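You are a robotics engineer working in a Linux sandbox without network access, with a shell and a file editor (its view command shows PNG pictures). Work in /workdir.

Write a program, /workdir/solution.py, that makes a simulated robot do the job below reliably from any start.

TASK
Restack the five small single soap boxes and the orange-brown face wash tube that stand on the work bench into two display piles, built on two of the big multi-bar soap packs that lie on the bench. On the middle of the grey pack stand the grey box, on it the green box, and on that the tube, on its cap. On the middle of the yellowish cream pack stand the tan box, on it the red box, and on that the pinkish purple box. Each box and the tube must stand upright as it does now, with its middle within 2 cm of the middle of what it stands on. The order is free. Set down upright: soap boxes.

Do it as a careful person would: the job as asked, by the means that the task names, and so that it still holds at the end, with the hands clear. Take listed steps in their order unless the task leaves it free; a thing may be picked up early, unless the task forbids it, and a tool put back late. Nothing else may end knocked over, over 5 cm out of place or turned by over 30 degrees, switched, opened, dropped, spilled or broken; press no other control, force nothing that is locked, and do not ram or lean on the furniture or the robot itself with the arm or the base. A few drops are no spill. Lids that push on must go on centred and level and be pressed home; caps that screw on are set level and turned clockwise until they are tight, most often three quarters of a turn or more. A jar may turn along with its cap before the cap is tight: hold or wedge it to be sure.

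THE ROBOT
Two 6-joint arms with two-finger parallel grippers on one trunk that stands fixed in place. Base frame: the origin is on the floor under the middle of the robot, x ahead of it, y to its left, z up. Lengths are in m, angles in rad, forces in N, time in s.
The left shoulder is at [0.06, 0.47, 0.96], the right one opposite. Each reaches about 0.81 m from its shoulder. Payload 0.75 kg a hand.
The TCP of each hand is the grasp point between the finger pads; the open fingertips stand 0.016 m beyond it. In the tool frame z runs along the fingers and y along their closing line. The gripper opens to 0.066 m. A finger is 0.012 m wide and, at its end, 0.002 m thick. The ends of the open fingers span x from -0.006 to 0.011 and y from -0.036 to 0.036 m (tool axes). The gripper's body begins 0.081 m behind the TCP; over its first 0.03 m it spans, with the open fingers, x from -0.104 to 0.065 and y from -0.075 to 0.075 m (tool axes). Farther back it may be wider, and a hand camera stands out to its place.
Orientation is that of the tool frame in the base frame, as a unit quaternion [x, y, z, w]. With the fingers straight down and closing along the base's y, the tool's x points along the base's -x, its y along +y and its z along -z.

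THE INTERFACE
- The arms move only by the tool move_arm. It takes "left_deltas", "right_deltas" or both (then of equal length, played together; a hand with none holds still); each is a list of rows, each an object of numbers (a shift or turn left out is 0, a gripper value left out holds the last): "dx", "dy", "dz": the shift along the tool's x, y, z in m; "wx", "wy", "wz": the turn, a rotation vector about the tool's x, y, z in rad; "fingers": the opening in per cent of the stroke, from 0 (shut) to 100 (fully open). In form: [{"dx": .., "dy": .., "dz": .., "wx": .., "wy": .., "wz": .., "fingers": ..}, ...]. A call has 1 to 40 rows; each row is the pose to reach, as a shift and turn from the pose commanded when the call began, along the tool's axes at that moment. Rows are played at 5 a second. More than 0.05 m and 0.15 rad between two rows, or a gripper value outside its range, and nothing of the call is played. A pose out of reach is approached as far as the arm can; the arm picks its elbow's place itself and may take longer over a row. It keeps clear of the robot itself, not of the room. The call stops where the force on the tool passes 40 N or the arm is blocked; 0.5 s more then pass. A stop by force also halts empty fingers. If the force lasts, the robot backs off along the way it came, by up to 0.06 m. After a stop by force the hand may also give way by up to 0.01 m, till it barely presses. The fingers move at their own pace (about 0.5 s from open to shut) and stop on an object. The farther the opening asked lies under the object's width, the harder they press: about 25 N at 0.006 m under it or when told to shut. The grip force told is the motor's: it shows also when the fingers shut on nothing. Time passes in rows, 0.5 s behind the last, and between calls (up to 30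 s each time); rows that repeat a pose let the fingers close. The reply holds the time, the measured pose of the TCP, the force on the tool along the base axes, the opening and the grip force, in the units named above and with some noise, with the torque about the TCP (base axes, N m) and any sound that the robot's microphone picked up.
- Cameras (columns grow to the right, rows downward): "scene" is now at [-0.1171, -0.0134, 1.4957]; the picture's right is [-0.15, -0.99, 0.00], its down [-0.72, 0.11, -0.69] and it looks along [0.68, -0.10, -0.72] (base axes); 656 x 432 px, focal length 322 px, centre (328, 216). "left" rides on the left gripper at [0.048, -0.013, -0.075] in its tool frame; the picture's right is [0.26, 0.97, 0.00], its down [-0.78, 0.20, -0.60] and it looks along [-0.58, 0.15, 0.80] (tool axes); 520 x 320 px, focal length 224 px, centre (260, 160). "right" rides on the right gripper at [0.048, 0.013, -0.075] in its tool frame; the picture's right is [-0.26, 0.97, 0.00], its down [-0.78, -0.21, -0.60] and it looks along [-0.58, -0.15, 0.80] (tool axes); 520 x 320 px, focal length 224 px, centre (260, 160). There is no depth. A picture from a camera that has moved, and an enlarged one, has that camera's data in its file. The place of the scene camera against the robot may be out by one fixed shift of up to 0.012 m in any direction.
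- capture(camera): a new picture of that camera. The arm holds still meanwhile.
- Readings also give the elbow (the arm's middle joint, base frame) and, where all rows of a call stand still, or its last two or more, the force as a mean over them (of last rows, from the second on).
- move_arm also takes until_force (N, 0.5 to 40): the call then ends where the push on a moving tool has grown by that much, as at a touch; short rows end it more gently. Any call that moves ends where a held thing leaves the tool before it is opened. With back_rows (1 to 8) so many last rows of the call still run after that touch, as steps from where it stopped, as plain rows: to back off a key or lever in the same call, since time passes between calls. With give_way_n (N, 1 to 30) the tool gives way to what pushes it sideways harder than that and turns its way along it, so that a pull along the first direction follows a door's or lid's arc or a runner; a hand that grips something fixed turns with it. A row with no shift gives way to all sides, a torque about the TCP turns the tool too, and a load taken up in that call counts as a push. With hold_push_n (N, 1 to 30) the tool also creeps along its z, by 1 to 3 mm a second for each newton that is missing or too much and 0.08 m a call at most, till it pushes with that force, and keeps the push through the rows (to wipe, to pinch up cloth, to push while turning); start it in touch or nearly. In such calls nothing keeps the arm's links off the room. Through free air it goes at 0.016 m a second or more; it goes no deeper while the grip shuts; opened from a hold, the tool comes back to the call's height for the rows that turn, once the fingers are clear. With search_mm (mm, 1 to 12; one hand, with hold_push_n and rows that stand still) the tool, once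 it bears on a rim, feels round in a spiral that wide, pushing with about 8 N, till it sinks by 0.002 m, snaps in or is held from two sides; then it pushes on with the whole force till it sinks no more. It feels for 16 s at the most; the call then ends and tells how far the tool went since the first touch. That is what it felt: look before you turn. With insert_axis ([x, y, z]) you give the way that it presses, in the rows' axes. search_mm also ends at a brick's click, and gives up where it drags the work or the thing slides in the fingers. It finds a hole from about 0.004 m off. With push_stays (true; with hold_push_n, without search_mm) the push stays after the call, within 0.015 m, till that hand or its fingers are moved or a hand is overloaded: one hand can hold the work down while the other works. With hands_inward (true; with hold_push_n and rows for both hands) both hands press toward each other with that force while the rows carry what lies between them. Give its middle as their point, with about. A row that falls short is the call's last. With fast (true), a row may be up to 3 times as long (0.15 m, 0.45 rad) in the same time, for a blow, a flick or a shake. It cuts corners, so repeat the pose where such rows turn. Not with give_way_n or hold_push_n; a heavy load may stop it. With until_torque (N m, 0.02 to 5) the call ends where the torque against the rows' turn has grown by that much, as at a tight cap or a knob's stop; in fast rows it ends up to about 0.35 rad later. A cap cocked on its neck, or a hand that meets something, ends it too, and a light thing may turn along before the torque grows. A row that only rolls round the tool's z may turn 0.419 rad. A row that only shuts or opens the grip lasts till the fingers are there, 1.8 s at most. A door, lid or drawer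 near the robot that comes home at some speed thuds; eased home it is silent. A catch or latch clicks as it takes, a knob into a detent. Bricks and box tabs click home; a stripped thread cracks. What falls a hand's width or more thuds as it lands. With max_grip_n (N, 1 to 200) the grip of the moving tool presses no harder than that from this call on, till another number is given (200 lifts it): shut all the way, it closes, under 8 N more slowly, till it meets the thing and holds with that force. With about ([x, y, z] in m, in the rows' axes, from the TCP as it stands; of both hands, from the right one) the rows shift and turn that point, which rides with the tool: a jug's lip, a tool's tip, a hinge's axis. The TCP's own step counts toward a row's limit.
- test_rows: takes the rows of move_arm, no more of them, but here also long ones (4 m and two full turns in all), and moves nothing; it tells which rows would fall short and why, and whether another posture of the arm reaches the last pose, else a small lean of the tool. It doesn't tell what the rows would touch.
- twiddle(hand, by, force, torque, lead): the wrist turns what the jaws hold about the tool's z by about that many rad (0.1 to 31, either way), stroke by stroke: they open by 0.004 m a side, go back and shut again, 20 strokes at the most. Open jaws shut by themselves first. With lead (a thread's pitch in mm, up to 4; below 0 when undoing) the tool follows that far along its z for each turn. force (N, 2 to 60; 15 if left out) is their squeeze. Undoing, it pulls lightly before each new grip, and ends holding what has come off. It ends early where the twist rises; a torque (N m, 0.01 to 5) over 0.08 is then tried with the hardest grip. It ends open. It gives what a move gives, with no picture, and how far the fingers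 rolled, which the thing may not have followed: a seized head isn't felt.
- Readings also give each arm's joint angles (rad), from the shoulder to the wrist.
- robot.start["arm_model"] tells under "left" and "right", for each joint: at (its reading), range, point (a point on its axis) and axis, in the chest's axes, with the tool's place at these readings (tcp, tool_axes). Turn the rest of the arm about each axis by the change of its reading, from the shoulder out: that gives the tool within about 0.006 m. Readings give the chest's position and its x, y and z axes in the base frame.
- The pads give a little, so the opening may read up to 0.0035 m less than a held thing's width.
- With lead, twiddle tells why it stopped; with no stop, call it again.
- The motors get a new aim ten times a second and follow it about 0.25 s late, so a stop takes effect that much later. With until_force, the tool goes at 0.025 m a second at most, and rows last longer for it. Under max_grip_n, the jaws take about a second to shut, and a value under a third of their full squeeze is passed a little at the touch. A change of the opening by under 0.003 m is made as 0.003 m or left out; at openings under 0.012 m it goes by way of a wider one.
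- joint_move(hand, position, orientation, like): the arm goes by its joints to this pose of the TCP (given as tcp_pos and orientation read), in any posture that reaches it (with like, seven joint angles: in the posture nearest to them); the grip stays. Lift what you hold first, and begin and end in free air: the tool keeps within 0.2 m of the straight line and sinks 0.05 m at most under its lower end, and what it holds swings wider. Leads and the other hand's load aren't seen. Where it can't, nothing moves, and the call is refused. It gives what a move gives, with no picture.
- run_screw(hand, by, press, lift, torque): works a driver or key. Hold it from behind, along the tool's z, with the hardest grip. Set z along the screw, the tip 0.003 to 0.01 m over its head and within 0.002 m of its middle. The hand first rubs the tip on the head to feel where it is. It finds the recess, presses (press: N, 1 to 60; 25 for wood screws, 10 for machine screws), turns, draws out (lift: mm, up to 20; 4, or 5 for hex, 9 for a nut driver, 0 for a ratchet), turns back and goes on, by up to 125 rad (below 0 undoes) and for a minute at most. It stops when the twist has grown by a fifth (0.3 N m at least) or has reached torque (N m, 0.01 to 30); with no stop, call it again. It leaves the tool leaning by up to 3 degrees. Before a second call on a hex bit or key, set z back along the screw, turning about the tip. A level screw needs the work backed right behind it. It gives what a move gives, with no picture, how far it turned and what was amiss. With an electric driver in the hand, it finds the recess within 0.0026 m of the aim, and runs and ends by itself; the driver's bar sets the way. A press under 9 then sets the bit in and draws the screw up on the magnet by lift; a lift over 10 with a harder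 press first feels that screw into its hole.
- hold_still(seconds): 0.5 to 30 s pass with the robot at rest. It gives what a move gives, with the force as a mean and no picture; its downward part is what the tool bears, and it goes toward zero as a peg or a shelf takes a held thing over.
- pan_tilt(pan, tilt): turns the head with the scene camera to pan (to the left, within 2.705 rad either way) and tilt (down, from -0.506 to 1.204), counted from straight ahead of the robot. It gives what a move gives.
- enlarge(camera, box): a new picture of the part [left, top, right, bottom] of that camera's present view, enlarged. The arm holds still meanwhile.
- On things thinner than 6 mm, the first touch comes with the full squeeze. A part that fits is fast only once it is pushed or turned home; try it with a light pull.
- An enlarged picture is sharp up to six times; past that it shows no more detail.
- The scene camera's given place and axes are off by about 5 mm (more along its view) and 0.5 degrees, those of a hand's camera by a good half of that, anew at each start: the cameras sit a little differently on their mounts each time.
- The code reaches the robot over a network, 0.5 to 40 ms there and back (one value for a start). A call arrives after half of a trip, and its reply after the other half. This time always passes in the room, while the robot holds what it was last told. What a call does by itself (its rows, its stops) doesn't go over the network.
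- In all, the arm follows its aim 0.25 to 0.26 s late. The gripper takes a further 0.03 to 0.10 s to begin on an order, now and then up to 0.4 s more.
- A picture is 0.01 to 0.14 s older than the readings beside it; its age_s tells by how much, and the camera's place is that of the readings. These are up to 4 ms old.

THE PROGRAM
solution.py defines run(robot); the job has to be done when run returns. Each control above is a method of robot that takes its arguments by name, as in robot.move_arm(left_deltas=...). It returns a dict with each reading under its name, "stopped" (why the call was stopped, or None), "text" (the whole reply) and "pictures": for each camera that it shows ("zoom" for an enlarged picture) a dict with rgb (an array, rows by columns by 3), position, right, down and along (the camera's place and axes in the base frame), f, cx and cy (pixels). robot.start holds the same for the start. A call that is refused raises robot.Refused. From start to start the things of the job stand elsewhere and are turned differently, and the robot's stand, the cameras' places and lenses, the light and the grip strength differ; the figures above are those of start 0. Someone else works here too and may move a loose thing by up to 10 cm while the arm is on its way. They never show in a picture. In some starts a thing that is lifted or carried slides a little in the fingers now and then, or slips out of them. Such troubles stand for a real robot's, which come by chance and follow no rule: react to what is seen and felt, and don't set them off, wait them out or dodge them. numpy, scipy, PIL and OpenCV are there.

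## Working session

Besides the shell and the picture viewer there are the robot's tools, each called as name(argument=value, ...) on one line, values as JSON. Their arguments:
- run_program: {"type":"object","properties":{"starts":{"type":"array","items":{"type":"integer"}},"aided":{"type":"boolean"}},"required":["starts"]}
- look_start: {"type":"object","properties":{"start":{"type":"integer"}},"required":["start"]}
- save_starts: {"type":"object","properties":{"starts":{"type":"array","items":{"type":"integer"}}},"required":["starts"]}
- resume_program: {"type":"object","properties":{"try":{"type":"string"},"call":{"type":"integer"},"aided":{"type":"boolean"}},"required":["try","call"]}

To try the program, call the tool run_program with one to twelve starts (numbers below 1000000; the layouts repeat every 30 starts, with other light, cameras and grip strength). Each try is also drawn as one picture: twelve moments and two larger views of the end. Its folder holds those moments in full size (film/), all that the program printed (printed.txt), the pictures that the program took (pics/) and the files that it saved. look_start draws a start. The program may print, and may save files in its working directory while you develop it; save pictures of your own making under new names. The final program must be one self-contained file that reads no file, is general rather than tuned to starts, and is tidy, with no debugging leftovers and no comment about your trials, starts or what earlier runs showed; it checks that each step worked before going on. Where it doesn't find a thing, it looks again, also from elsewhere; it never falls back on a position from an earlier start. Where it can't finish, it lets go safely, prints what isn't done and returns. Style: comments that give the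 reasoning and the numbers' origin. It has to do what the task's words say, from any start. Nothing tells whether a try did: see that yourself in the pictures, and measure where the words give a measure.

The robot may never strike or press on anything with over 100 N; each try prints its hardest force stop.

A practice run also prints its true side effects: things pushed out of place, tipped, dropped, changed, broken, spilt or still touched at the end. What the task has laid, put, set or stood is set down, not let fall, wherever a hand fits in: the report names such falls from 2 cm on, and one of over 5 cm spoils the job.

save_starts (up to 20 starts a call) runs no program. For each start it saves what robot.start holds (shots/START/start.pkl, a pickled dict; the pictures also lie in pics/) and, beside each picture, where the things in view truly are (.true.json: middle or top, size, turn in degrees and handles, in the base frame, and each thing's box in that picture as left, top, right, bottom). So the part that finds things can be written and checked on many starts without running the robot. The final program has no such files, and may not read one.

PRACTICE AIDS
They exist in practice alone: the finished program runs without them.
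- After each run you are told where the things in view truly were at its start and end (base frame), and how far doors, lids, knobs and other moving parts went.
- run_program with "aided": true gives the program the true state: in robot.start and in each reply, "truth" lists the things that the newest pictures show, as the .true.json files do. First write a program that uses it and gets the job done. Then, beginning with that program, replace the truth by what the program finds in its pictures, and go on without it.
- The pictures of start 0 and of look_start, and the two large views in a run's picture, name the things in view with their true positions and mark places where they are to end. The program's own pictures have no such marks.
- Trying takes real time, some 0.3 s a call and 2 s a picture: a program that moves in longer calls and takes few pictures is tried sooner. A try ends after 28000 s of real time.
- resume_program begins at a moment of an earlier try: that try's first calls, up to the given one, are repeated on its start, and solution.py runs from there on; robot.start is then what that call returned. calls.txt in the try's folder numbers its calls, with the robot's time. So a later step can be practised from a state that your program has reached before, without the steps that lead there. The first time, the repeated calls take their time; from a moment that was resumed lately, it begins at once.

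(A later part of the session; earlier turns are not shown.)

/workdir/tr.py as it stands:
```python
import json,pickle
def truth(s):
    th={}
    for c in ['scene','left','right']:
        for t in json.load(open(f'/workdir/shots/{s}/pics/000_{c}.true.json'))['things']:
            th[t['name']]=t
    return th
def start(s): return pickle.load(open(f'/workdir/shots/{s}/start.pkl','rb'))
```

View /workdir/pics/m0.png

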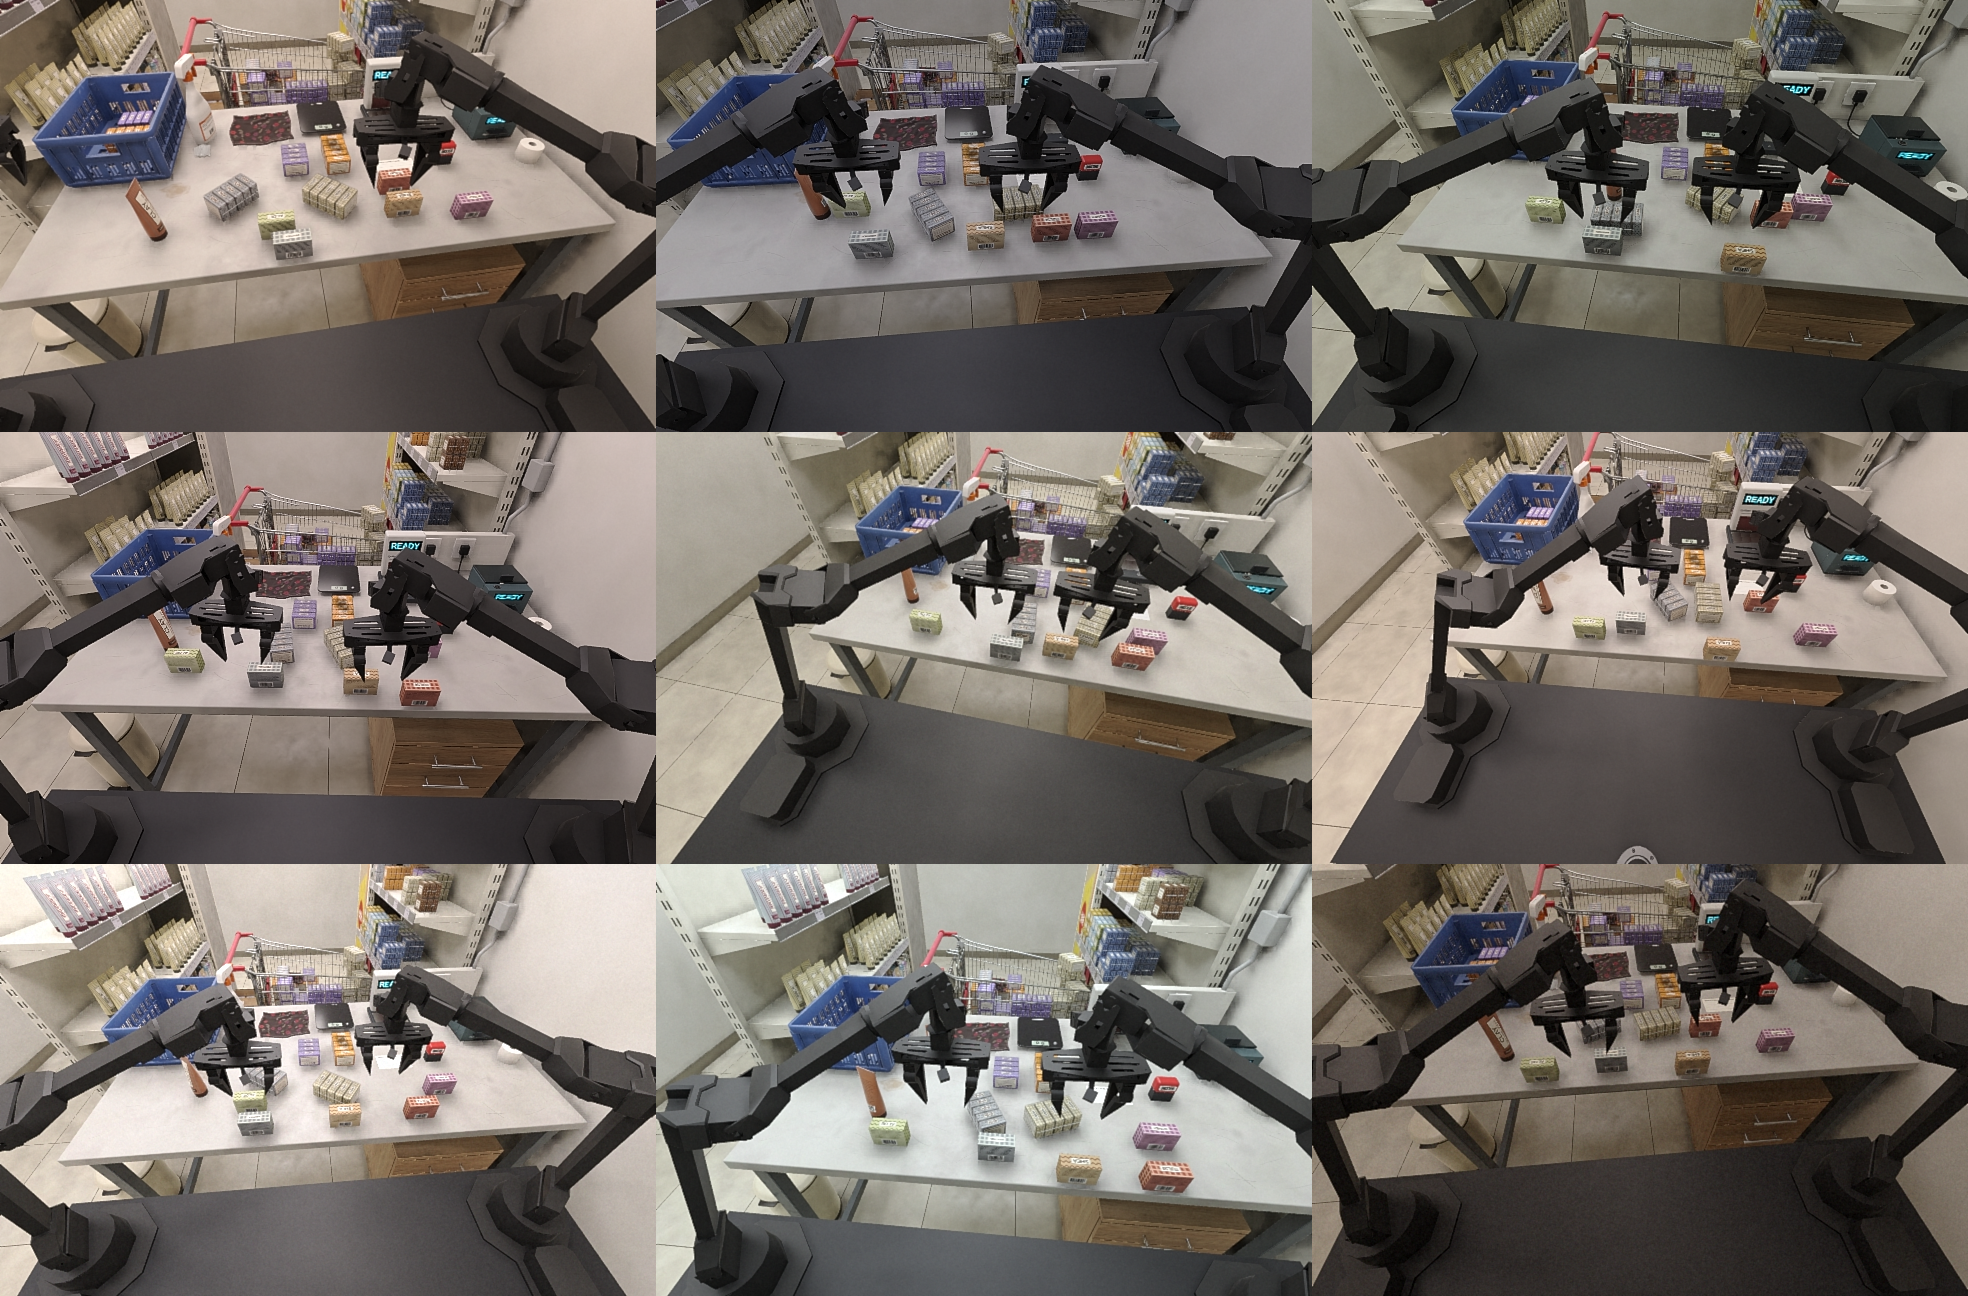

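```bash
cd /workdir; cat > solution.py <<'E'
import numpy as np, pickle, time
from scipy.spatial.transform import Rotation as Rot
LOG=[]
def run(robot):
    st=dict(robot.start)
    def rec(tag,r):
        st.update({k:v for k,v in r.items() if k!='pictures'})
        LOG.append((tag,r))
        return r
    def pose(h): return np.array(st[h+'_tcp_pos']),Rot.from_quat(st[h+'_orientation'])
    def rows(h,p,R,n=None):
        p0,R0=pose(h)
        d=R0.inv().apply(np.array(p)-p0); w=(R0.inv()*R).as_rotvec()
        n=n or int(max(np.linalg.norm(d)/0.04,np.linalg.norm(w)/0.12))+1
        return [dict(zip(['dx','dy','dz','wx','wy','wz'],map(float,np.r_[d,w]*(i+1)/n))) for i in range(n)]
    down=Rot.from_quat([0,1,0,0])
    print([a for a in dir(robot) if not a.startswith('_')])
    t=time.time()
    r=rec('park',robot.move_arm(left_deltas=rows('left',[0.27,0.60,1.16],down,15),right_deltas=rows('right',[0.27,-0.60,1.16],down,15)))
    print(time.time()-t,r['text'],list(r.keys()),list(r['pictures'].keys()))
    r=rec('pt',robot.pan_tilt(pan=0.0,tilt=0.78)); print(r['text'][-300:],list(r['pictures'].keys()))
    r=rec('cap',robot.capture(camera='scene')); print(r['text'][-300:],list(r.keys()))
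    for box in [[110,150,330,295],[300,150,520,295],[200,170,310,242],[320,170,430,242]]:
        t=time.time()
        r=rec('zoom',robot.enlarge(camera='scene',box=box)); z=r['pictures']['zoom']
        print(time.time()-t,{k:(v if k!='rgb' else v.shape) for k,v in z.items()})
    # show the gripper from its side
    R=Rot.from_euler('z',-90,degrees=True)*down
    r=rec('mv',robot.move_arm(left_deltas=rows('left',[0.33,0.1,1.12],R)));print(r['text'])
    r=rec('zoom',robot.enlarge(camera='scene',box=[110,20,400,240]))
    r=rec('zoom',robot.enlarge(camera='left',box=[130,80,390,240])); z=r['pictures']['zoom'];print({k:(v if k!='rgb' else v.shape) for k,v in z.items()})
    r=robot.test_rows(left_deltas=rows('left',[0.7,0.0,1.12],R));print(r['text'],list(r.keys()))
    r=rec('jm',robot.joint_move(hand='left',position=[0.35,0.1,1.12],orientation=list((Rot.from_euler('z',0,degrees=True)*down).as_quat())));print(r['text'])
    r=rec('zoom',robot.enlarge(camera='scene',box=[110,20,400,240]))
    pickle.dump(LOG,open('log.pkl','wb'))
E
```

```text
(no output)
```

run_program(starts=[0], aided=true)

```text
start 0: the program ran to its end; ended at 10 s after 13 calls; force stops 0; side effects: none; picture: runs/003_start0/film.png
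truly, at the start (base frame, m): menthol soap box middle [0.377, -0.016, 0.882], turned 90.0 degrees; dusty rose soap pack middle [0.574, 0.137, 0.879], turned 41.0 degrees; shea soap box middle [0.471, -0.322, 0.882], turned 90.0 degrees; dusty lemon soap pack middle [0.536, -0.131, 0.878], turned 138.0 degrees; aloe soap box middle [0.446, 0.018, 0.882], turned 90.0 degrees; tulsi soap box middle [0.564, -0.326, 0.882], turned 90.0 degrees; honey soap box middle [0.436, -0.502, 0.882], turned 90.0 degrees; clay face wash tube middle [0.486, 0.326, 0.935], turned -5.0 degrees
truly, at the end (base frame, m): menthol soap box middle [0.377, -0.016, 0.882], turned 90.0 degrees; dusty rose soap pack middle [0.574, 0.137, 0.879], turned 41.0 degrees; shea soap box middle [0.471, -0.322, 0.882], turned 90.0 degrees; dusty lemon soap pack middle [0.536, -0.131, 0.878], turned 138.0 degrees; aloe soap box middle [0.446, 0.018, 0.882], turned 90.0 degrees; tulsi soap box middle [0.564, -0.326, 0.882], turned 90.0 degrees; honey soap box middle [0.436, -0.502, 0.882], turned 90.0 degrees; clay face wash tube middle [0.486, 0.326, 0.935], turned -5.0 degrees
, 'along': array([ 0.7102, -0.0012, -0.704 ]), 'f': 1917.4, 'cx': 763.3, 'cy': 275.6, 'age_s': 0.03, 'rgb': (432, 656, 3)}
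0.6976375579833984 {'position': array([-1.1440e-01, -2.0000e-04,  1.4984e+00]), 'right': array([-0.0016, -1.    ,  0.    ]), 'down': array([-0.704 ,  0.0012, -0.7102]), 'along': array([ 0.7102, -0.0012, -0.704 ]), 'f': 1917.4, 'cx': 47.7, 'cy': 275.6, 'age_s': 0.023, 'rgb': (432, 656, 3)}
t: 8.3
left_tcp_pos: [0.3251, 0.0999, 1.1173]
left_orientation: [0.704, 0.71, 0.01, -0.002]
left_ft_force: [-11.6, 18.2, -14.2]
left_moment: [-0.18, -0.22, 0.02]
left_grip_width: 0.066
left_grip_force: 0.1
left_joint angles: [0.958, 0.421, 0.0, 0.782, -0.021, 1.948, -0.613]
left_elbow: [0.162, 0.3249, 1.209]
right_tcp_pos: [0.266, -0.6006, 1.1564]
right_orientation: [-0.002, 1.0, 0.009, 0.0]
right_ft_force: [-5.1, 3.9, -4.6]
right_moment: [0.1, 0.16, -0.06]
right_grip_width: 0.066
right_grip_force: 0.1
right_joint angles: [-0.578, -0.325, 0.0, 1.581, 0.016, 1.895, -0.578]
right_elbow: [0.0269, -0.4481, 1.2628]
left joints allow a turn about the tool's z of: [2.443, -3.665]
chest position: [-0.0001, -0.0, 0.9601]
chest axes: [[1.0, 0.0, 0.0], [0.0, 1.0, 0.0], [0.0, 0.0, 1.0]]
head pan, tilt: [-0.002, 0.78]
{'position': array([0.3114, 0.1464, 1.1925]), 'right': array([0.9652, 0.2609, 0.013 ]), 'down': array([ 0.2045, -0.7858,  0.5837]), 'along': array([ 0.1625, -0.5609, -0.8118]), 'f': 448.4, 'cx': 260.0, 'cy': 160.0, 'age_s': 0.046, 'rgb': (320, 520, 3)}
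left hand would fall short: row 2, 3, 4, 5, 6, 7, 8, 9, 10 (row 2: joint 5 at its end (1 is at the shoulder); short by 0.04 m and 0.0 rad; no clear posture reaches the last pose from here) ['stopped', 'text', 'left hand would fall short', 'truth', 'pictures']
t: 10.3
left_tcp_pos: [0.3494, 0.0989, 1.1144]
left_orientation: [0.002, 1.0, 0.006, -0.004]
left_ft_force: [-15.6, 18.7, -14.6]
left_moment: [-0.31, -0.14, -0.07]
left_grip_width: 0.066
left_grip_force: 0.0
left_joint angles: [0.908, 0.515, 0.0, 0.635, 0.0, 2.005, 0.904]
left_elbow: [0.1831, 0.3131, 1.1919]
right_tcp_pos: [0.2661, -0.6008, 1.1566]
right_orientation: [-0.002, 1.0, 0.009, 0.001]
right_ft_force: [-3.9, 4.1, -4.6]
right_moment: [0.11, 0.15, -0.02]
right_grip_width: 0.066
right_grip_force: 0.0
right_joint angles: [-0.578, -0.325, 0.0, 1.581, 0.016, 1.895, -0.578]
right_elbow: [0.0269, -0.4481, 1.2628]
chest position: [-0.0001, -0.0, 0.9601]
chest axes: [[1.0, 0.0, 0.0], [0.0, 1.0, 0.0], [0.0, 0.0, 1.0]]
head pan, tilt: [-0.002, 0.78]
```

```bash
cd /workdir; ls -R runs/003_start0 | head -70; cat runs/003_start0/calls.txt; head -c 3500 runs/003_start0/printed.txt
```

```text
runs/003_start0:
calls.txt
film
film.png
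log.pkl
pics
printed.txt
solution.py

runs/003_start0/film:
00_0s.png
01_0s.png
02_5s.png
03_5s.png
04_5s.png
05_5s.png
06_10s.png
07_10s.png
08_10s.png
09_10s.png
10_10s.png
11_10s.png

runs/003_start0/pics:
000_left.json
000_left.png
000_right.json
000_right.png
000_scene.json
000_scene.png
003_scene.json
003_scene.png
004_zoom.json
004_zoom.png
005_zoom.json
005_zoom.png
006_zoom.json
006_zoom.png
007_zoom.json
007_zoom.png
009_zoom.json
009_zoom.png
010_zoom.json
010_zoom.png
014_zoom.json
014_zoom.png
1 3.6 s move_arm
2 4.7 s pan_tilt
3 4.8 s capture
4 4.8 s enlarge
5 4.9 s enlarge
6 4.9 s enlarge
7 5.0 s enlarge
8 8.3 s move_arm
9 8.4 s enlarge
10 8.4 s enlarge
11 8.5 s test_rows
12 10.3 s joint_move
13 10.4 s enlarge
['Refused', 'start']
2.315556287765503 t: 3.6
left_tcp_pos: [0.2745, 0.6017, 1.1582]
left_orientation: [0.001, 1.0, -0.004, -0.001]
left_ft_force: [10.3, 4.9, 6.4]
left_moment: [0.24, -0.25, 0.06]
left_grip_width: 0.066
left_grip_force: 0.0
left_joint angles: [-0.555, -0.302, 0.0, 1.553, 0.005, 1.894, -0.557]
left_elbow: [0.033, 0.453, 1.2638]
right_tcp_pos: [0.2658, -0.5986, 1.1558]
right_orientation: [-0.003, 1.0, 0.01, -0.001]
right_ft_force: [-6.5, 5.7, -7.7]
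right_moment: [0.2, 0.31, -0.03]
right_grip_width: 0.066
right_grip_force: 0.0
right_joint angles: [-0.571, -0.328, 0.0, 1.587, 0.016, 1.895, -0.572]
right_elbow: [0.0261, -0.448, 1.263]
left joints allow a turn about the tool's z of: [2.443, -3.491]
right joints allow a turn about the tool's z of: [3.491, -2.443]
chest position: [-0.0001, -0.0, 0.9601]
chest axes: [[1.0, 0.0, 0.0], [0.0, 1.0, 0.0], [0.0, 0.0, 1.0]]
head pan, tilt: [-0.147, 0.81] ['stopped', 'text', 't', 'left_tcp_pos', 'left_orientation', 'left_ft_force', 'left_moment', 'left_grip_width', 'left_grip_force', 'left_joint angles', 'left_elbow', 'right_tcp_pos', 'right_orientation', 'right_ft_force', 'right_moment', 'right_grip_width', 'right_grip_force', 'right_joint angles', 'right_elbow', "left joints allow a turn about the tool's z of", "right joints allow a turn about the tool's z of", 'chest position', 'chest axes', 'head pan, tilt', 'truth', 'pictures'] []
7, -0.03]
right_grip_width: 0.066
right_grip_force: 0.1
right_joint angles: [-0.574, -0.326, 0.0, 1.585, 0.016, 1.895, -0.574]
right_elbow: [0.0269, -0.4481, 1.2628]
chest position: [-0.0001, -0.0, 0.9601]
chest axes: [[1.0, 0.0, 0.0], [0.0, 1.0, 0.0], [0.0, 0.0, 1.0]]
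head pan, tilt: [-0.002, 0.78] []
taken ['stopped', 'text', 'taken', 'truth', 'pictures']
0.8601028919219971 {'position': array([-1.1440e-01, -2.0000e-04,  1.4984e+00]), 'right': array([-0.0017, -1.    ,  0.    ]), 'down': array([-0.704 ,  0.0012, -0.7102]), 'along': array([ 0.7102, -0.0012, -0.704 ]), 'f': 957.9, 'cx': 649.8, 'cy': 196.6, 'age_s': 0.03, 'rgb': (432, 656, 3)}
0.6069443225860596 {'position': array([-1.1440e-01, -2.0000e-04,  1.4984e+00]), 'right': array([-0.0017, -1.    ,  0.    ]), 'down': array([-0.704 ,  0.0012, -0.7102]), 'along': array([ 0.7102, -0.0012, -0.704 ]), 'f': 957.9, 'cx': 83.7, 'cy': 196.6, 'age_s': 0.023, 'rgb': (432, 656, 3)}
0.538665771484375 {'position': array([-1.1440e-01, -2.0000e-04,  1.4984e+00]), 'right': array([-0.0017, -1.    ,  0.    ]), 'down': array([-0.704 ,  0.0012, -0.7102]), 'along': array([ 0.7102, -0.0012, -0.704 ]), 'f': 1917.4, 'cx': 763.3, 'cy': 275.6, 'age_s': 0.03, 'rgb': (432, 656, 3)}
0.6976375579833984 {'position': array([-1.1440e-01, -2.0000e-04,  1.4984e+00]), 'right': array([-0.0016, -1.    ,  0.    ]), 'down': array([-0.704 ,  0.0012, -0.7102]), 'along': array([ 0.7102, -0.0012, -0.704 ]), 'f': 1917.4, 'cx': 47.7, 'cy': 275.6, 'age_s': 0.023, 'rgb': (432, 656, 3)}
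t: 8.3
left_tcp_pos: [0.3251, 0.0999, 1.1173]
left_orientation: [0.704, 0.71, 0.01, -0.002]
left_ft_force: [-11.6, 18.2, -14.2]
left_moment: [-0.18, -0.22, 0.02]
left_grip_width: 0.066
left_grip_force: 0.1
left_joint angles: [0.958, 0.421, 0.0, 0.782, -0.021, 1.948, -0.613]
left_elbow: [0.162, 0.3249, 1.209]
right_tcp_pos: [0.266, -0.6006, 1.1564]
right_orientation: [-0.002, 1.0, 0.009, 0.0]
right_ft_force: [-5.1, 3.9, -4.6]
right_moment: [0.1, 0.16, -0.06]
right_grip_width: 0.066
right_grip_force: 0.1
right_joint angles: [-0.578, -0.325, 0.0, 1.581, 0.016, 1.895, -0.
```

```bash
cd /workdir; cat > mont.py <<'E'
import sys
from PIL import Image
def mont(files,out,cols=3,scale=1.0):
    ims=[Image.open(f).convert('RGB') if isinstance(f,str) else Image.fromarray(f) for f in files]
    w=int(max(i.width for i in ims)*scale);h=int(max(i.height for i in ims)*scale)
    rows=(len(ims)+cols-1)//cols
    M=Image.new('RGB',(w*cols,h*rows))
    for k,i in enumerate(ims):
        if scale!=1: i=i.resize((int(i.width*scale),int(i.height*scale)),Image.LANCZOS)
        M.paste(i,(w*(k%cols),h*(k//cols)))
    M.save(out)
if __name__=='__main__':
    mont(sys.argv[4:],sys.argv[1],int(sys.argv[2]),float(sys.argv[3]))
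E
cd runs/003_start0/pics; python3 /workdir/mont.py /workdir/pics/a.png 3 1 003_scene.png 004_zoom.png 005_zoom.png 006_zoom.png 007_zoom.png 009_zoom.png 010_zoom.png 014_zoom.png ../film/11_10s.png
```

```text
(no output)
```

View /workdir/pics/a.png

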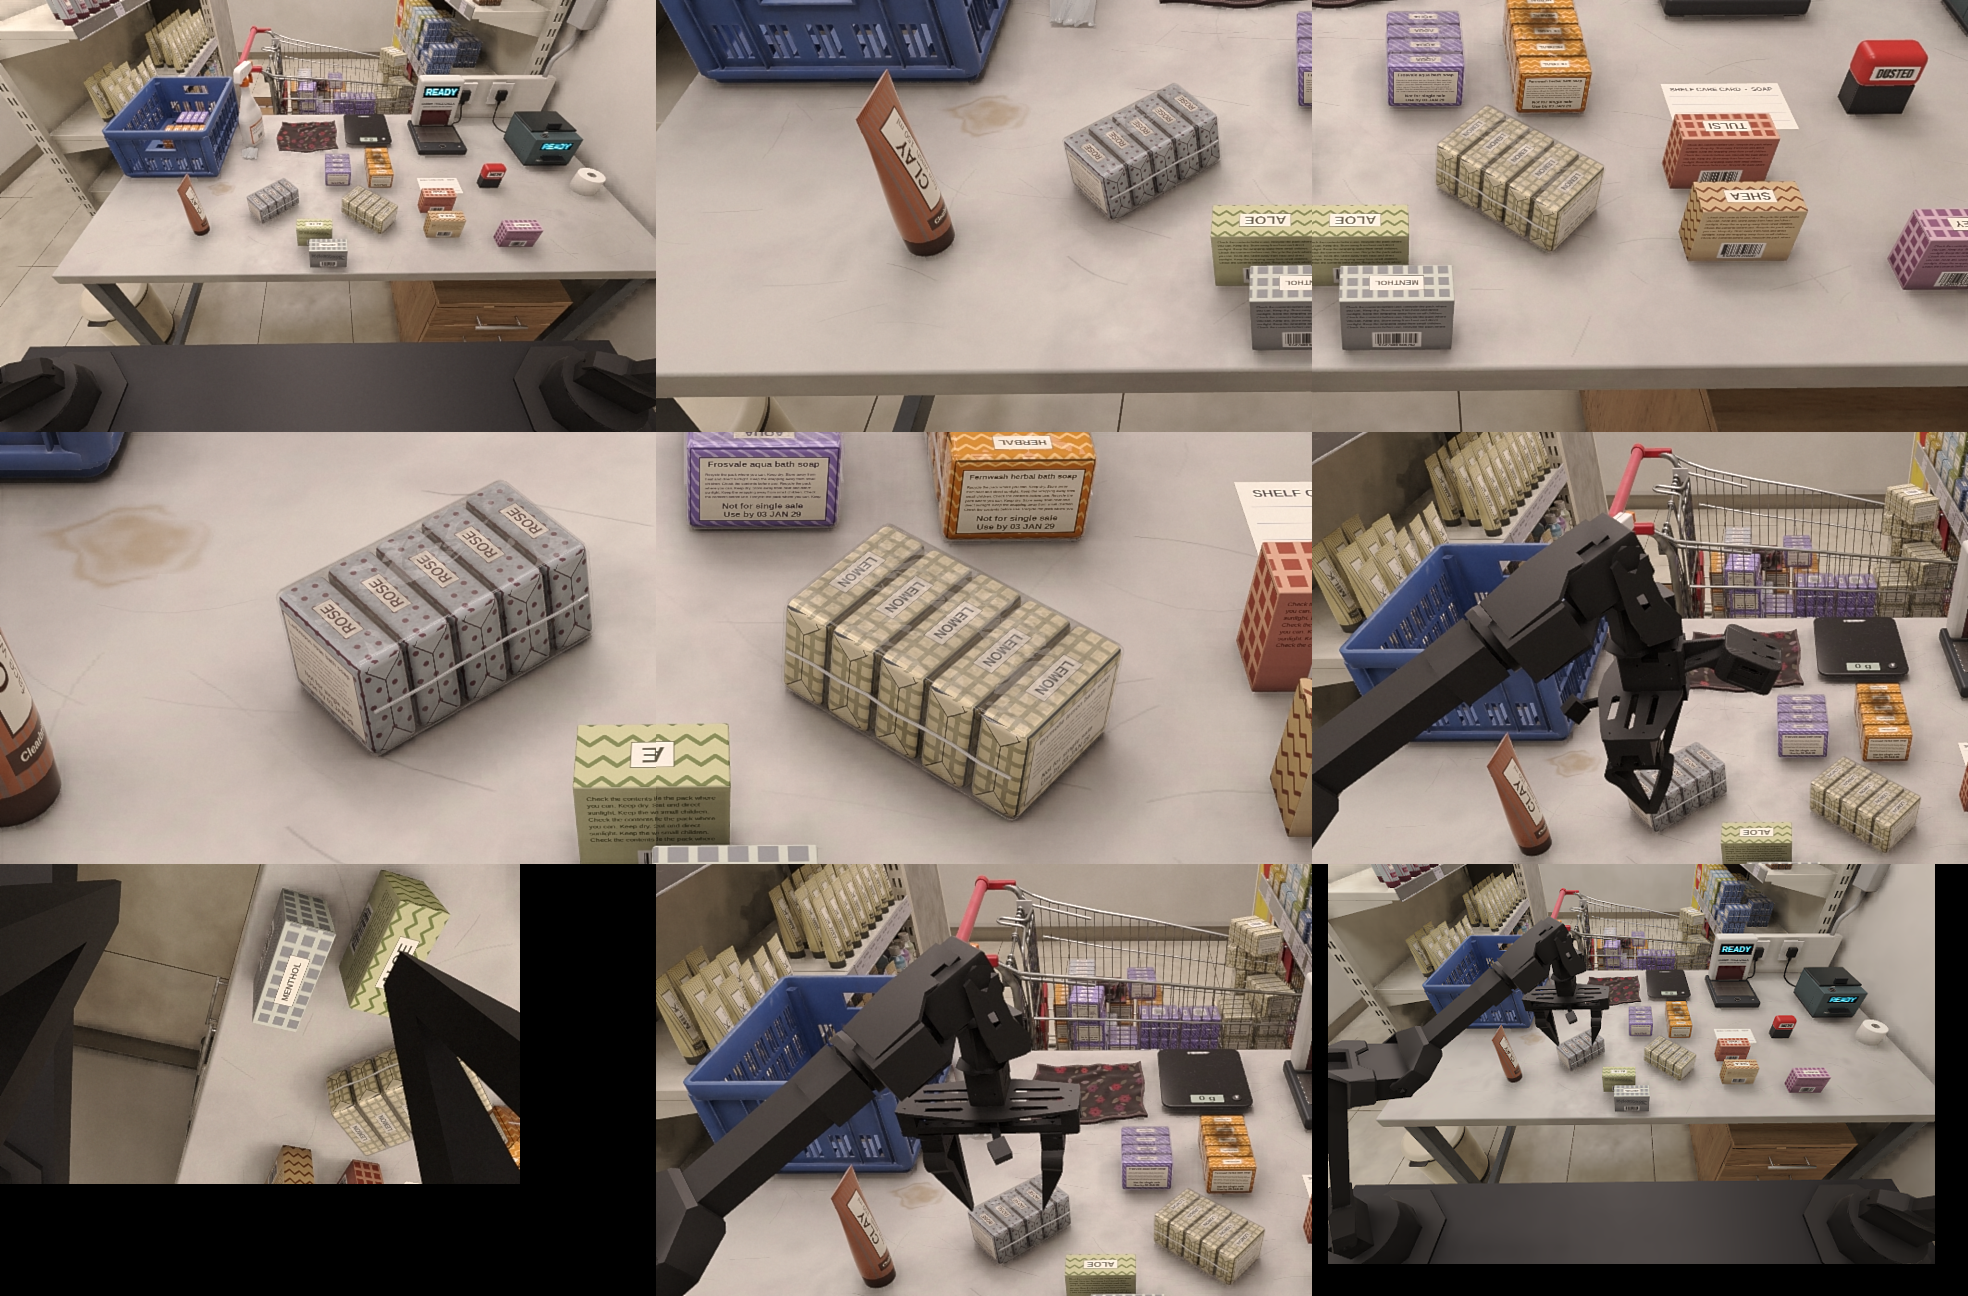

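```bash
cd /workdir; python3 -c "
import pickle
L=pickle.load(open('runs/003_start0/log.pkl','rb'))
for t,r in L[:]:
    tr=r.get('truth'); print(t,type(tr), str(tr)[:420])
"
cat > kin.py <<'E'
import numpy as np
from scipy.spatial.transform import Rotation as Rot
from tr import *
d=start(0); m=d['arm_model']['left']
P=np.array(m['point']);print(np.linalg.norm(P[3]-P[1]),np.linalg.norm(P[5]-P[3]),np.linalg.norm(np.array(m['tcp'])-P[5]))
# min lean needed at pile (tool radial)
def reach(p,sh,az,lean,R=0.595):
    z=np.array([np.sin(lean)*np.cos(az),np.sin(lean)*np.sin(az),-np.cos(lean)])
    return np.linalg.norm(p-0.2*z-sh)<R
for s in range(30):
    th=truth(s);o=[]
    for pack,names,sy in [('dusty rose soap pack',['menthol soap box','aloe soap box','clay face wash tube'],1),('dusty lemon soap pack',['shea soap box','tulsi soap box','honey soap box'],-1)]:
        sh=np.array([.06,.47*sy,.96]); c=np.array(th[pack]['centre']); az=np.arctan2(c[1]-sh[1],c[0]-sh[0])
        o.append('r=%.2f'%np.linalg.norm((c-sh)[:2]))
        for k,n in enumerate(names):
            z=0.909+0.064*k+(0.045 if 'box' in n else 0.07)+0.03
            l=[a for a in range(0,100,5) if reach(np.r_[c[:2],z],sh,az,np.radians(a))]
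            if n not in th: o.append('?');continue
            b=np.array(th[n]['centre']);b[2]=0.895
            if 'box' in n:
                l2=[a for a in range(-90,91,5) if reach(b,sh,-sy*np.pi/2,np.radians(a))]
                o.append('place>=%d pick[%d,%d]'%(l[0],l2[0],l2[-1]) if l2 else 'X')
            else: o.append('place>=%d'%l[0])
        o.append('||')
    print(s,' '.join(o))
E
python3 kin.py
```

```text
park <class 'list'> [{'name': 'menthol soap box', 'centre': [0.377, -0.016, 0.882], 'size': [0.09, 0.037, 0.064], 'yaw': 90.0, 'tilt': 0, 'foot_top_z': [0.85, 0.914]}, {'name': 'dusty rose soap pack', 'centre': [0.574, 0.137, 0.879], 'size': [0.072, 0.132, 0.059], 'yaw': 41.0, 'tilt': 0, 'foot_top_z': [0.85, 0.909]}, {'name': 'shea soap box', 'centre': [0.471, -0.322, 0.882], 'size': [0.09, 0.037, 0.064], 'yaw': 90.0, 'tilt': 0, 'foot_t
pt <class 'list'> [{'name': 'menthol soap box', 'centre': [0.377, -0.016, 0.882], 'size': [0.09, 0.037, 0.064], 'yaw': 90.0, 'tilt': 0, 'foot_top_z': [0.85, 0.914]}, {'name': 'dusty rose soap pack', 'centre': [0.574, 0.137, 0.879], 'size': [0.072, 0.132, 0.059], 'yaw': 41.0, 'tilt': 0, 'foot_top_z': [0.85, 0.909]}, {'name': 'shea soap box', 'centre': [0.471, -0.322, 0.882], 'size': [0.09, 0.037, 0.064], 'yaw': 90.0, 'tilt': 0, 'foot_t
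cap <class 'list'> [{'name': 'menthol soap box', 'centre': [0.377, -0.016, 0.882], 'size': [0.09, 0.037, 0.064], 'yaw': 90.0, 'tilt': 0, 'foot_top_z': [0.85, 0.914]}, {'name': 'dusty rose soap pack', 'centre': [0.574, 0.137, 0.879], 'size': [0.072, 0.132, 0.059], 'yaw': 41.0, 'tilt': 0, 'foot_top_z': [0.85, 0.909]}, {'name': 'shea soap box', 'centre': [0.471, -0.322, 0.882], 'size': [0.09, 0.037, 0.064], 'yaw': 90.0, 'tilt': 0, 'foot_t
zoom <class 'list'> [{'name': 'menthol soap box', 'centre': [0.377, -0.016, 0.882], 'size': [0.09, 0.037, 0.064], 'yaw': 90.0, 'tilt': 0, 'foot_top_z': [0.85, 0.914]}, {'name': 'dusty rose soap pack', 'centre': [0.574, 0.137, 0.879], 'size': [0.072, 0.132, 0.059], 'yaw': 41.0, 'tilt': 0, 'foot_top_z': [0.85, 0.909]}, {'name': 'shea soap box', 'centre': [0.471, -0.322, 0.882], 'size': [0.09, 0.037, 0.064], 'yaw': 90.0, 'tilt': 0, 'foot_t
zoom <class 'list'> [{'name': 'menthol soap box', 'centre': [0.377, -0.016, 0.882], 'size': [0.09, 0.037, 0.064], 'yaw': 90.0, 'tilt': 0, 'foot_top_z': [0.85, 0.914]}, {'name': 'dusty rose soap pack', 'centre': [0.574, 0.137, 0.879], 'size': [0.072, 0.132, 0.059], 'yaw': 41.0, 'tilt': 0, 'foot_top_z': [0.85, 0.909]}, {'name': 'shea soap box', 'centre': [0.471, -0.322, 0.882], 'size': [0.09, 0.037, 0.064], 'yaw': 90.0, 'tilt': 0, 'foot_t
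zoom <class 'list'> [{'name': 'menthol soap box', 'centre': [0.377, -0.016, 0.882], 'size': [0.09, 0.037, 0.064], 'yaw': 90.0, 'tilt': 0, 'foot_top_z': [0.85, 0.914]}, {'name': 'dusty rose soap pack', 'centre': [0.574, 0.137, 0.879], 'size': [0.072, 0.132, 0.059], 'yaw': 41.0, 'tilt': 0, 'foot_top_z': [0.85, 0.909]}, {'name': 'shea soap box', 'centre': [0.471, -0.322, 0.882], 'size': [0.09, 0.037, 0.064], 'yaw': 90.0, 'tilt': 0, 'foot_t
zoom <class 'list'> [{'name': 'menthol soap box', 'centre': [0.377, -0.016, 0.882], 'size': [0.09, 0.037, 0.064], 'yaw': 90.0, 'tilt': 0, 'foot_top_z': [0.85, 0.914]}, {'name': 'dusty rose soap pack', 'centre': [0.574, 0.137, 0.879], 'size': [0.072, 0.132, 0.059], 'yaw': 41.0, 'tilt': 0, 'foot_top_z': [0.85, 0.909]}, {'name': 'shea soap box', 'centre': [0.471, -0.322, 0.882], 'size': [0.09, 0.037, 0.064], 'yaw': 90.0, 'tilt': 0, 'foot_t
mv <class 'list'> [{'name': 'menthol soap box', 'centre': [0.377, -0.016, 0.882], 'size': [0.09, 0.037, 0.064], 'yaw': 90.0, 'tilt': 0, 'foot_top_z': [0.85, 0.914]}, {'name': 'dusty rose soap pack', 'centre': [0.574, 0.137, 0.879], 'size': [0.072, 0.132, 0.059], 'yaw': 41.0, 'tilt': 0, 'foot_top_z': [0.85, 0.909]}, {'name': 'shea soap box', 'centre': [0.471, -0.322, 0.882], 'size': [0.09, 0.037, 0.064], 'yaw': 90.0, 'tilt': 0, 'foot_t
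zoom <class 'list'> [{'name': 'menthol soap box', 'centre': [0.377, -0.016, 0.882], 'size': [0.09, 0.037, 0.064], 'yaw': 90.0, 'tilt': 0, 'foot_top_z': [0.85, 0.914]}, {'name': 'dusty rose soap pack', 'centre': [0.574, 0.137, 0.879], 'size': [0.072, 0.132, 0.059], 'yaw': 41.0, 'tilt': 0, 'foot_top_z': [0.85, 0.909]}, {'name': 'shea soap box', 'centre': [0.471, -0.322, 0.882], 'size': [0.09, 0.037, 0.064], 'yaw': 90.0, 'tilt': 0, 'foot_t
zoom <class 'list'> [{'name': 'menthol soap box', 'centre': [0.377, -0.016, 0.882], 'size': [0.09, 0.037, 0.064], 'yaw': 90.0, 'tilt': 0, 'foot_top_z': [0.85, 0.914]}, {'name': 'dusty rose soap pack', 'centre': [0.574, 0.137, 0.879], 'size': [0.072, 0.132, 0.059], 'yaw': 41.0, 'tilt': 0, 'foot_top_z': [0.85, 0.909]}, {'name': 'shea soap box', 'centre': [0.471, -0.322, 0.882], 'size': [0.09, 0.037, 0.064], 'yaw': 90.0, 'tilt': 0, 'foot_t
jm <class 'list'> [{'name': 'menthol soap box', 'centre': [0.377, -0.016, 0.882], 'size': [0.09, 0.037, 0.064], 'yaw': 90.0, 'tilt': 0, 'foot_top_z': [0.85, 0.914]}, {'name': 'dusty rose soap pack', 'centre': [0.574, 0.137, 0.879], 'size': [0.072, 0.132, 0.059], 'yaw': 41.0, 'tilt': 0, 'foot_top_z': [0.85, 0.909]}, {'name': 'shea soap box', 'centre': [0.471, -0.322, 0.882], 'size': [0.09, 0.037, 0.064], 'yaw': 90.0, 'tilt': 0, 'foot_t
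zoom <class 'list'> [{'name': 'menthol soap box', 'centre': [0.377, -0.016, 0.882], 'size': [0.09, 0.037, 0.064], 'yaw': 90.0, 'tilt': 0, 'foot_top_z': [0.85, 0.914]}, {'name': 'dusty rose soap pack', 'centre': [0.574, 0.137, 0.879], 'size': [0.072, 0.132, 0.059], 'yaw': 41.0, 'tilt': 0, 'foot_top_z': [0.85, 0.909]}, {'name': 'shea soap box', 'centre': [0.471, -0.322, 0.882], 'size': [0.09, 0.037, 0.064], 'yaw': 90.0, 'tilt': 0, 'foot_t
0.305811494224792 0.29997148197787066 0.19970913849896804
0 r=0.61 place>=20 pick[5,90] place>=25 pick[10,90] place>=40 || r=0.58 place>=10 pick[-90,90] place>=20 pick[-55,90] place>=30 pick[-90,90] ||
1 r=0.56 place>=5 pick[-90,90] place>=15 pick[-90,90] place>=25 || r=0.55 place>=5 pick[-10,90] place>=10 pick[-90,90] place>=20 pick[-90,90] ||
2 r=0.52 place>=0 pick[-70,90] place>=5 pick[-90,90] place>=20 || r=0.62 place>=20 pick[-90,90] place>=30 pick[-50,90] place>=35 pick[-90,90] ||
3 r=0.63 place>=25 pick[-40,90] place>=30 pick[-90,90] place>=45 || r=0.70 place>=45 pick[-5,90] place>=50 pick[-90,90] place>=60 pick[0,90] ||
4 r=0.63 place>=25 pick[-20,90] place>=30 pick[-90,90] place>=45 || r=0.56 place>=5 pick[-20,90] place>=15 pick[-90,90] place>=25 pick[-90,90] ||
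5 r=0.67 place>=35 pick[-25,90] place>=40 pick[-90,90] place>=55 || r=0.53 place>=0 pick[-90,90] place>=5 pick[-90,90] place>=15 pick[-90,90] ||
6 r=0.58 place>=10 pick[-90,90] place>=20 pick[-65,90] place>=30 || r=0.56 place>=5 pick[-40,90] place>=15 pick[-90,90] place>=25 pick[-90,90] ||
7 r=0.59 place>=15 pick[-10,90] place>=20 pick[-90,90] place>=35 || r=0.55 place>=0 pick[-90,90] place>=10 pick[-90,90] place>=20 pick[-90,90] ||
8 r=0.68 place>=40 pick[5,90] place>=45 pick[-90,90] place>=60 || r=0.65 place>=30 pick[-75,90] place>=35 pick[-20,90] place>=45 pick[-90,90] ||
9 r=0.50 place>=0 pick[10,90] place>=0 pick[-90,90] place>=15 || r=0.55 place>=5 pick[-20,90] place>=10 pick[-90,90] place>=20 pick[-90,90] ||
10 r=0.54 place>=0 pick[-55,90] place>=5 pick[-90,90] place>=20 || r=0.61 place>=20 pick[-65,90] place>=25 pick[-40,90] place>=35 pick[-40,90] ||
11 r=0.57 place>=5 pick[0,90] place>=15 pick[-90,90] place>=30 || r=0.68 place>=35 pick[-5,90] place>=45 pick[-90,90] place>=55 pick[-90,90] ||
12 r=0.56 place>=5 pick[-55,90] place>=15 pick[-90,90] place>=25 || r=0.60 place>=15 pick[-30,90] place>=25 pick[-90,90] place>=30 pick[-90,90] ||
13 r=0.56 place>=5 pick[-90,90] place>=15 pick[-90,90] place>=30 || r=0.69 place>=40 pick[-25,90] place>=50 pick[-90,90] place>=55 pick[-90,90] ||
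14 r=0.55 place>=0 pick[-70,90] place>=10 pick[-90,90] place>=25 || r=0.55 place>=5 pick[-45,90] place>=10 pick[-90,90] place>=20 pick[-90,90] ||
15 r=0.62 place>=20 pick[-15,90] place>=30 pick[-90,90] place>=40 || r=0.52 place>=0 pick[-90,90] place>=5 pick[-90,90] place>=15 pick[-90,90] ||
16 r=0.58 place>=10 pick[20,90] place>=20 pick[-90,90] place>=35 || r=0.54 place>=0 pick[-20,90] place>=10 pick[-90,90] place>=20 pick[-90,90] ||
17 r=0.72 place>=50 pick[20,90] place>=55 pick[-60,90] place>=70 || r=0.62 place>=20 pick[-90,90] place>=30 pick[-45,90] place>=40 pick[-90,65] ||
18 r=0.57 place>=5 pick[-90,90] place>=15 pick[-90,90] place>=30 || r=0.61 place>=20 pick[-20,90] place>=25 pick[-45,90] place>=35 pick[-90,90] ||
19 r=0.52 place>=0 pick[-55,90] place>=5 pick[-90,90] place>=20 || r=0.63 place>=25 pick[-10,90] place>=30 pick[-90,90] place>=40 pick[-90,90] ||
20 r=0.65 place>=30 pick[-90,90] place>=35 pick[-90,90] place>=50 || r=0.64 place>=25 pick[-40,90] place>=35 pick[-90,90] place>=45 pick[-60,90] ||
21 r=0.56 place>=5 pick[-90,90] place>=10 pick[-90,90] place>=25 || r=0.65 place>=30 pick[-15,90] place>=35 pick[-90,90] place>=45 pick[-90,90] ||
22 r=0.57 place>=10 pick[-35,90] place>=15 pick[-90,90] place>=30 || r=0.72 place>=50 pick[10,90] place>=60 pick[15,90] place>=65 pick[-80,90] ||
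23 r=0.52 place>=0 pick[-90,90] place>=5 pick[-90,90] place>=20 || r=0.53 place>=0 pick[-35,90] place>=5 pick[-70,90] place>=15 pick[-90,90] ||
24 r=0.63 place>=25 pick[-40,90] place>=30 pick[-20,90] place>=45 || r=0.57 place>=5 pick[-35,90] place>=15 pick[-90,90] place>=25 pick[-90,90] ||
25 r=0.51 place>=0 pick[-90,90] place>=0 pick[-90,90] place>=15 || r=0.64 place>=30 pick[-10,90] place>=35 pick[-90,90] place>=45 pick[-90,90] ||
26 r=0.62 place>=20 pick[-50,90] place>=30 pick[-75,90] place>=40 || r=0.56 place>=5 pick[20,90] place>=15 pick[-75,90] place>=25 pick[-90,90] ||
27 r=0.63 place>=25 pick[-60,90] place>=30 pick[-90,90] place>=45 || r=0.62 place>=20 pick[-5,90] place>=30 pick[-90,90] place>=40 pick[-90,90] ||
28 r=0.50 place>=0 pick[-90,90] place>=0 pick[-90,90] place>=15 || r=0.65 place>=30 pick[-90,90] place>=35 pick[-90,90] place>=45 pick[-90,90] ||
29 r=0.59 place>=10 pick[-90,90] place>=20 pick[-30,90] place>=35 || r=0.58 place>=10 pick[-60,90] place>=20 pick[-90,90] place>=30 pick[-90,90] ||
```

```bash
cd /workdir; cat > solution.py <<'E'
import numpy as np, pickle, time
from scipy.spatial.transform import Rotation as Rot
LOG=[]
def tool(az,lean,flip=False):
    R=Rot.from_euler('z',az)*Rot.from_euler('y',np.pi-lean)
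    return R*Rot.from_euler('z',np.pi) if flip else R
def run(robot):
    st=dict(robot.start)
    def rec(tag,r):
        st.update({k:v for k,v in r.items() if k!='pictures'})
        LOG.append((tag,dict(r),dict(st,pictures=None)))
        return r
    def pose(h): return np.array(st[h+'_tcp_pos']),Rot.from_quat(st[h+'_orientation'])
    def rows(h,p,R,n=None):
        p0,R0=pose(h)
        d=R0.inv().apply(np.array(p)-p0); w=(R0.inv()*R).as_rotvec()
        n=n or int(max(np.linalg.norm(d)/0.04,np.linalg.norm(w)/0.12))+1
        return [dict(zip(['dx','dy','dz','wx','wy','wz'],map(float,np.r_[d,w]*(i+1)/n))) for i in range(n)]
    down=tool(0,0)
    rec('park',robot.move_arm(left_deltas=rows('left',[0.26,0.47,1.16],down,12),right_deltas=rows('right',[0.26,-0.47,1.16],down,12)))
    rec('pt',robot.pan_tilt(pan=0.0,tilt=0.80))
    r=rec('cap',robot.capture(camera='scene')); c=r['pictures']['scene']; T={t['name']:t for t in r['truth']}
    for l in [0,197,394]:
        rec('tile',robot.enlarge(camera='scene',box=[l,130,l+262,303]))
    def proj(c,p):
        d=np.array(p)-c['position']; return c['cx']+c['f']*d@c['right']/(d@c['along']),c['cy']+c['f']*d@c['down']/(d@c['along'])
    for n,t in T.items():
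        if n.split()[-1] in('box','tube') or 'rose' in n or 'lemon' in n:
            u,v=proj(c,t['centre']); k=1.3 if 'tube' in n else 1
            u=np.clip(u,55*k,656-55*k)
            rec('obj '+n,robot.enlarge(camera='scene',box=[int(u-55*k),int(v-36*k),int(u+55*k),int(v+36*k)]))
    for h,s,names in[('left',1,['menthol soap box','aloe soap box']),('right',-1,['shea soap box','tulsi soap box'])]:
        for n,lean in zip(names,[0.3,0.6]):
            R=tool(-s*np.pi/2,lean)
            p=np.array(T[n]['centre']); p[2]=1.09; p[1]+=s*0.2; p[0]=min(p[0],0.45); p[1]=s*min(s*p[1],0.42)
            rec('mv',robot.move_arm(**{h+'_deltas':rows(h,p,R)}))
            rec('hand '+h,robot.capture(camera=h))
        rec('mv',robot.move_arm(**{h+'_deltas':rows(h,[0.26,s*0.47,1.16],down)}))
    pickle.dump(LOG,open('log.pkl','wb'))
E
```

```text
(no output)
```

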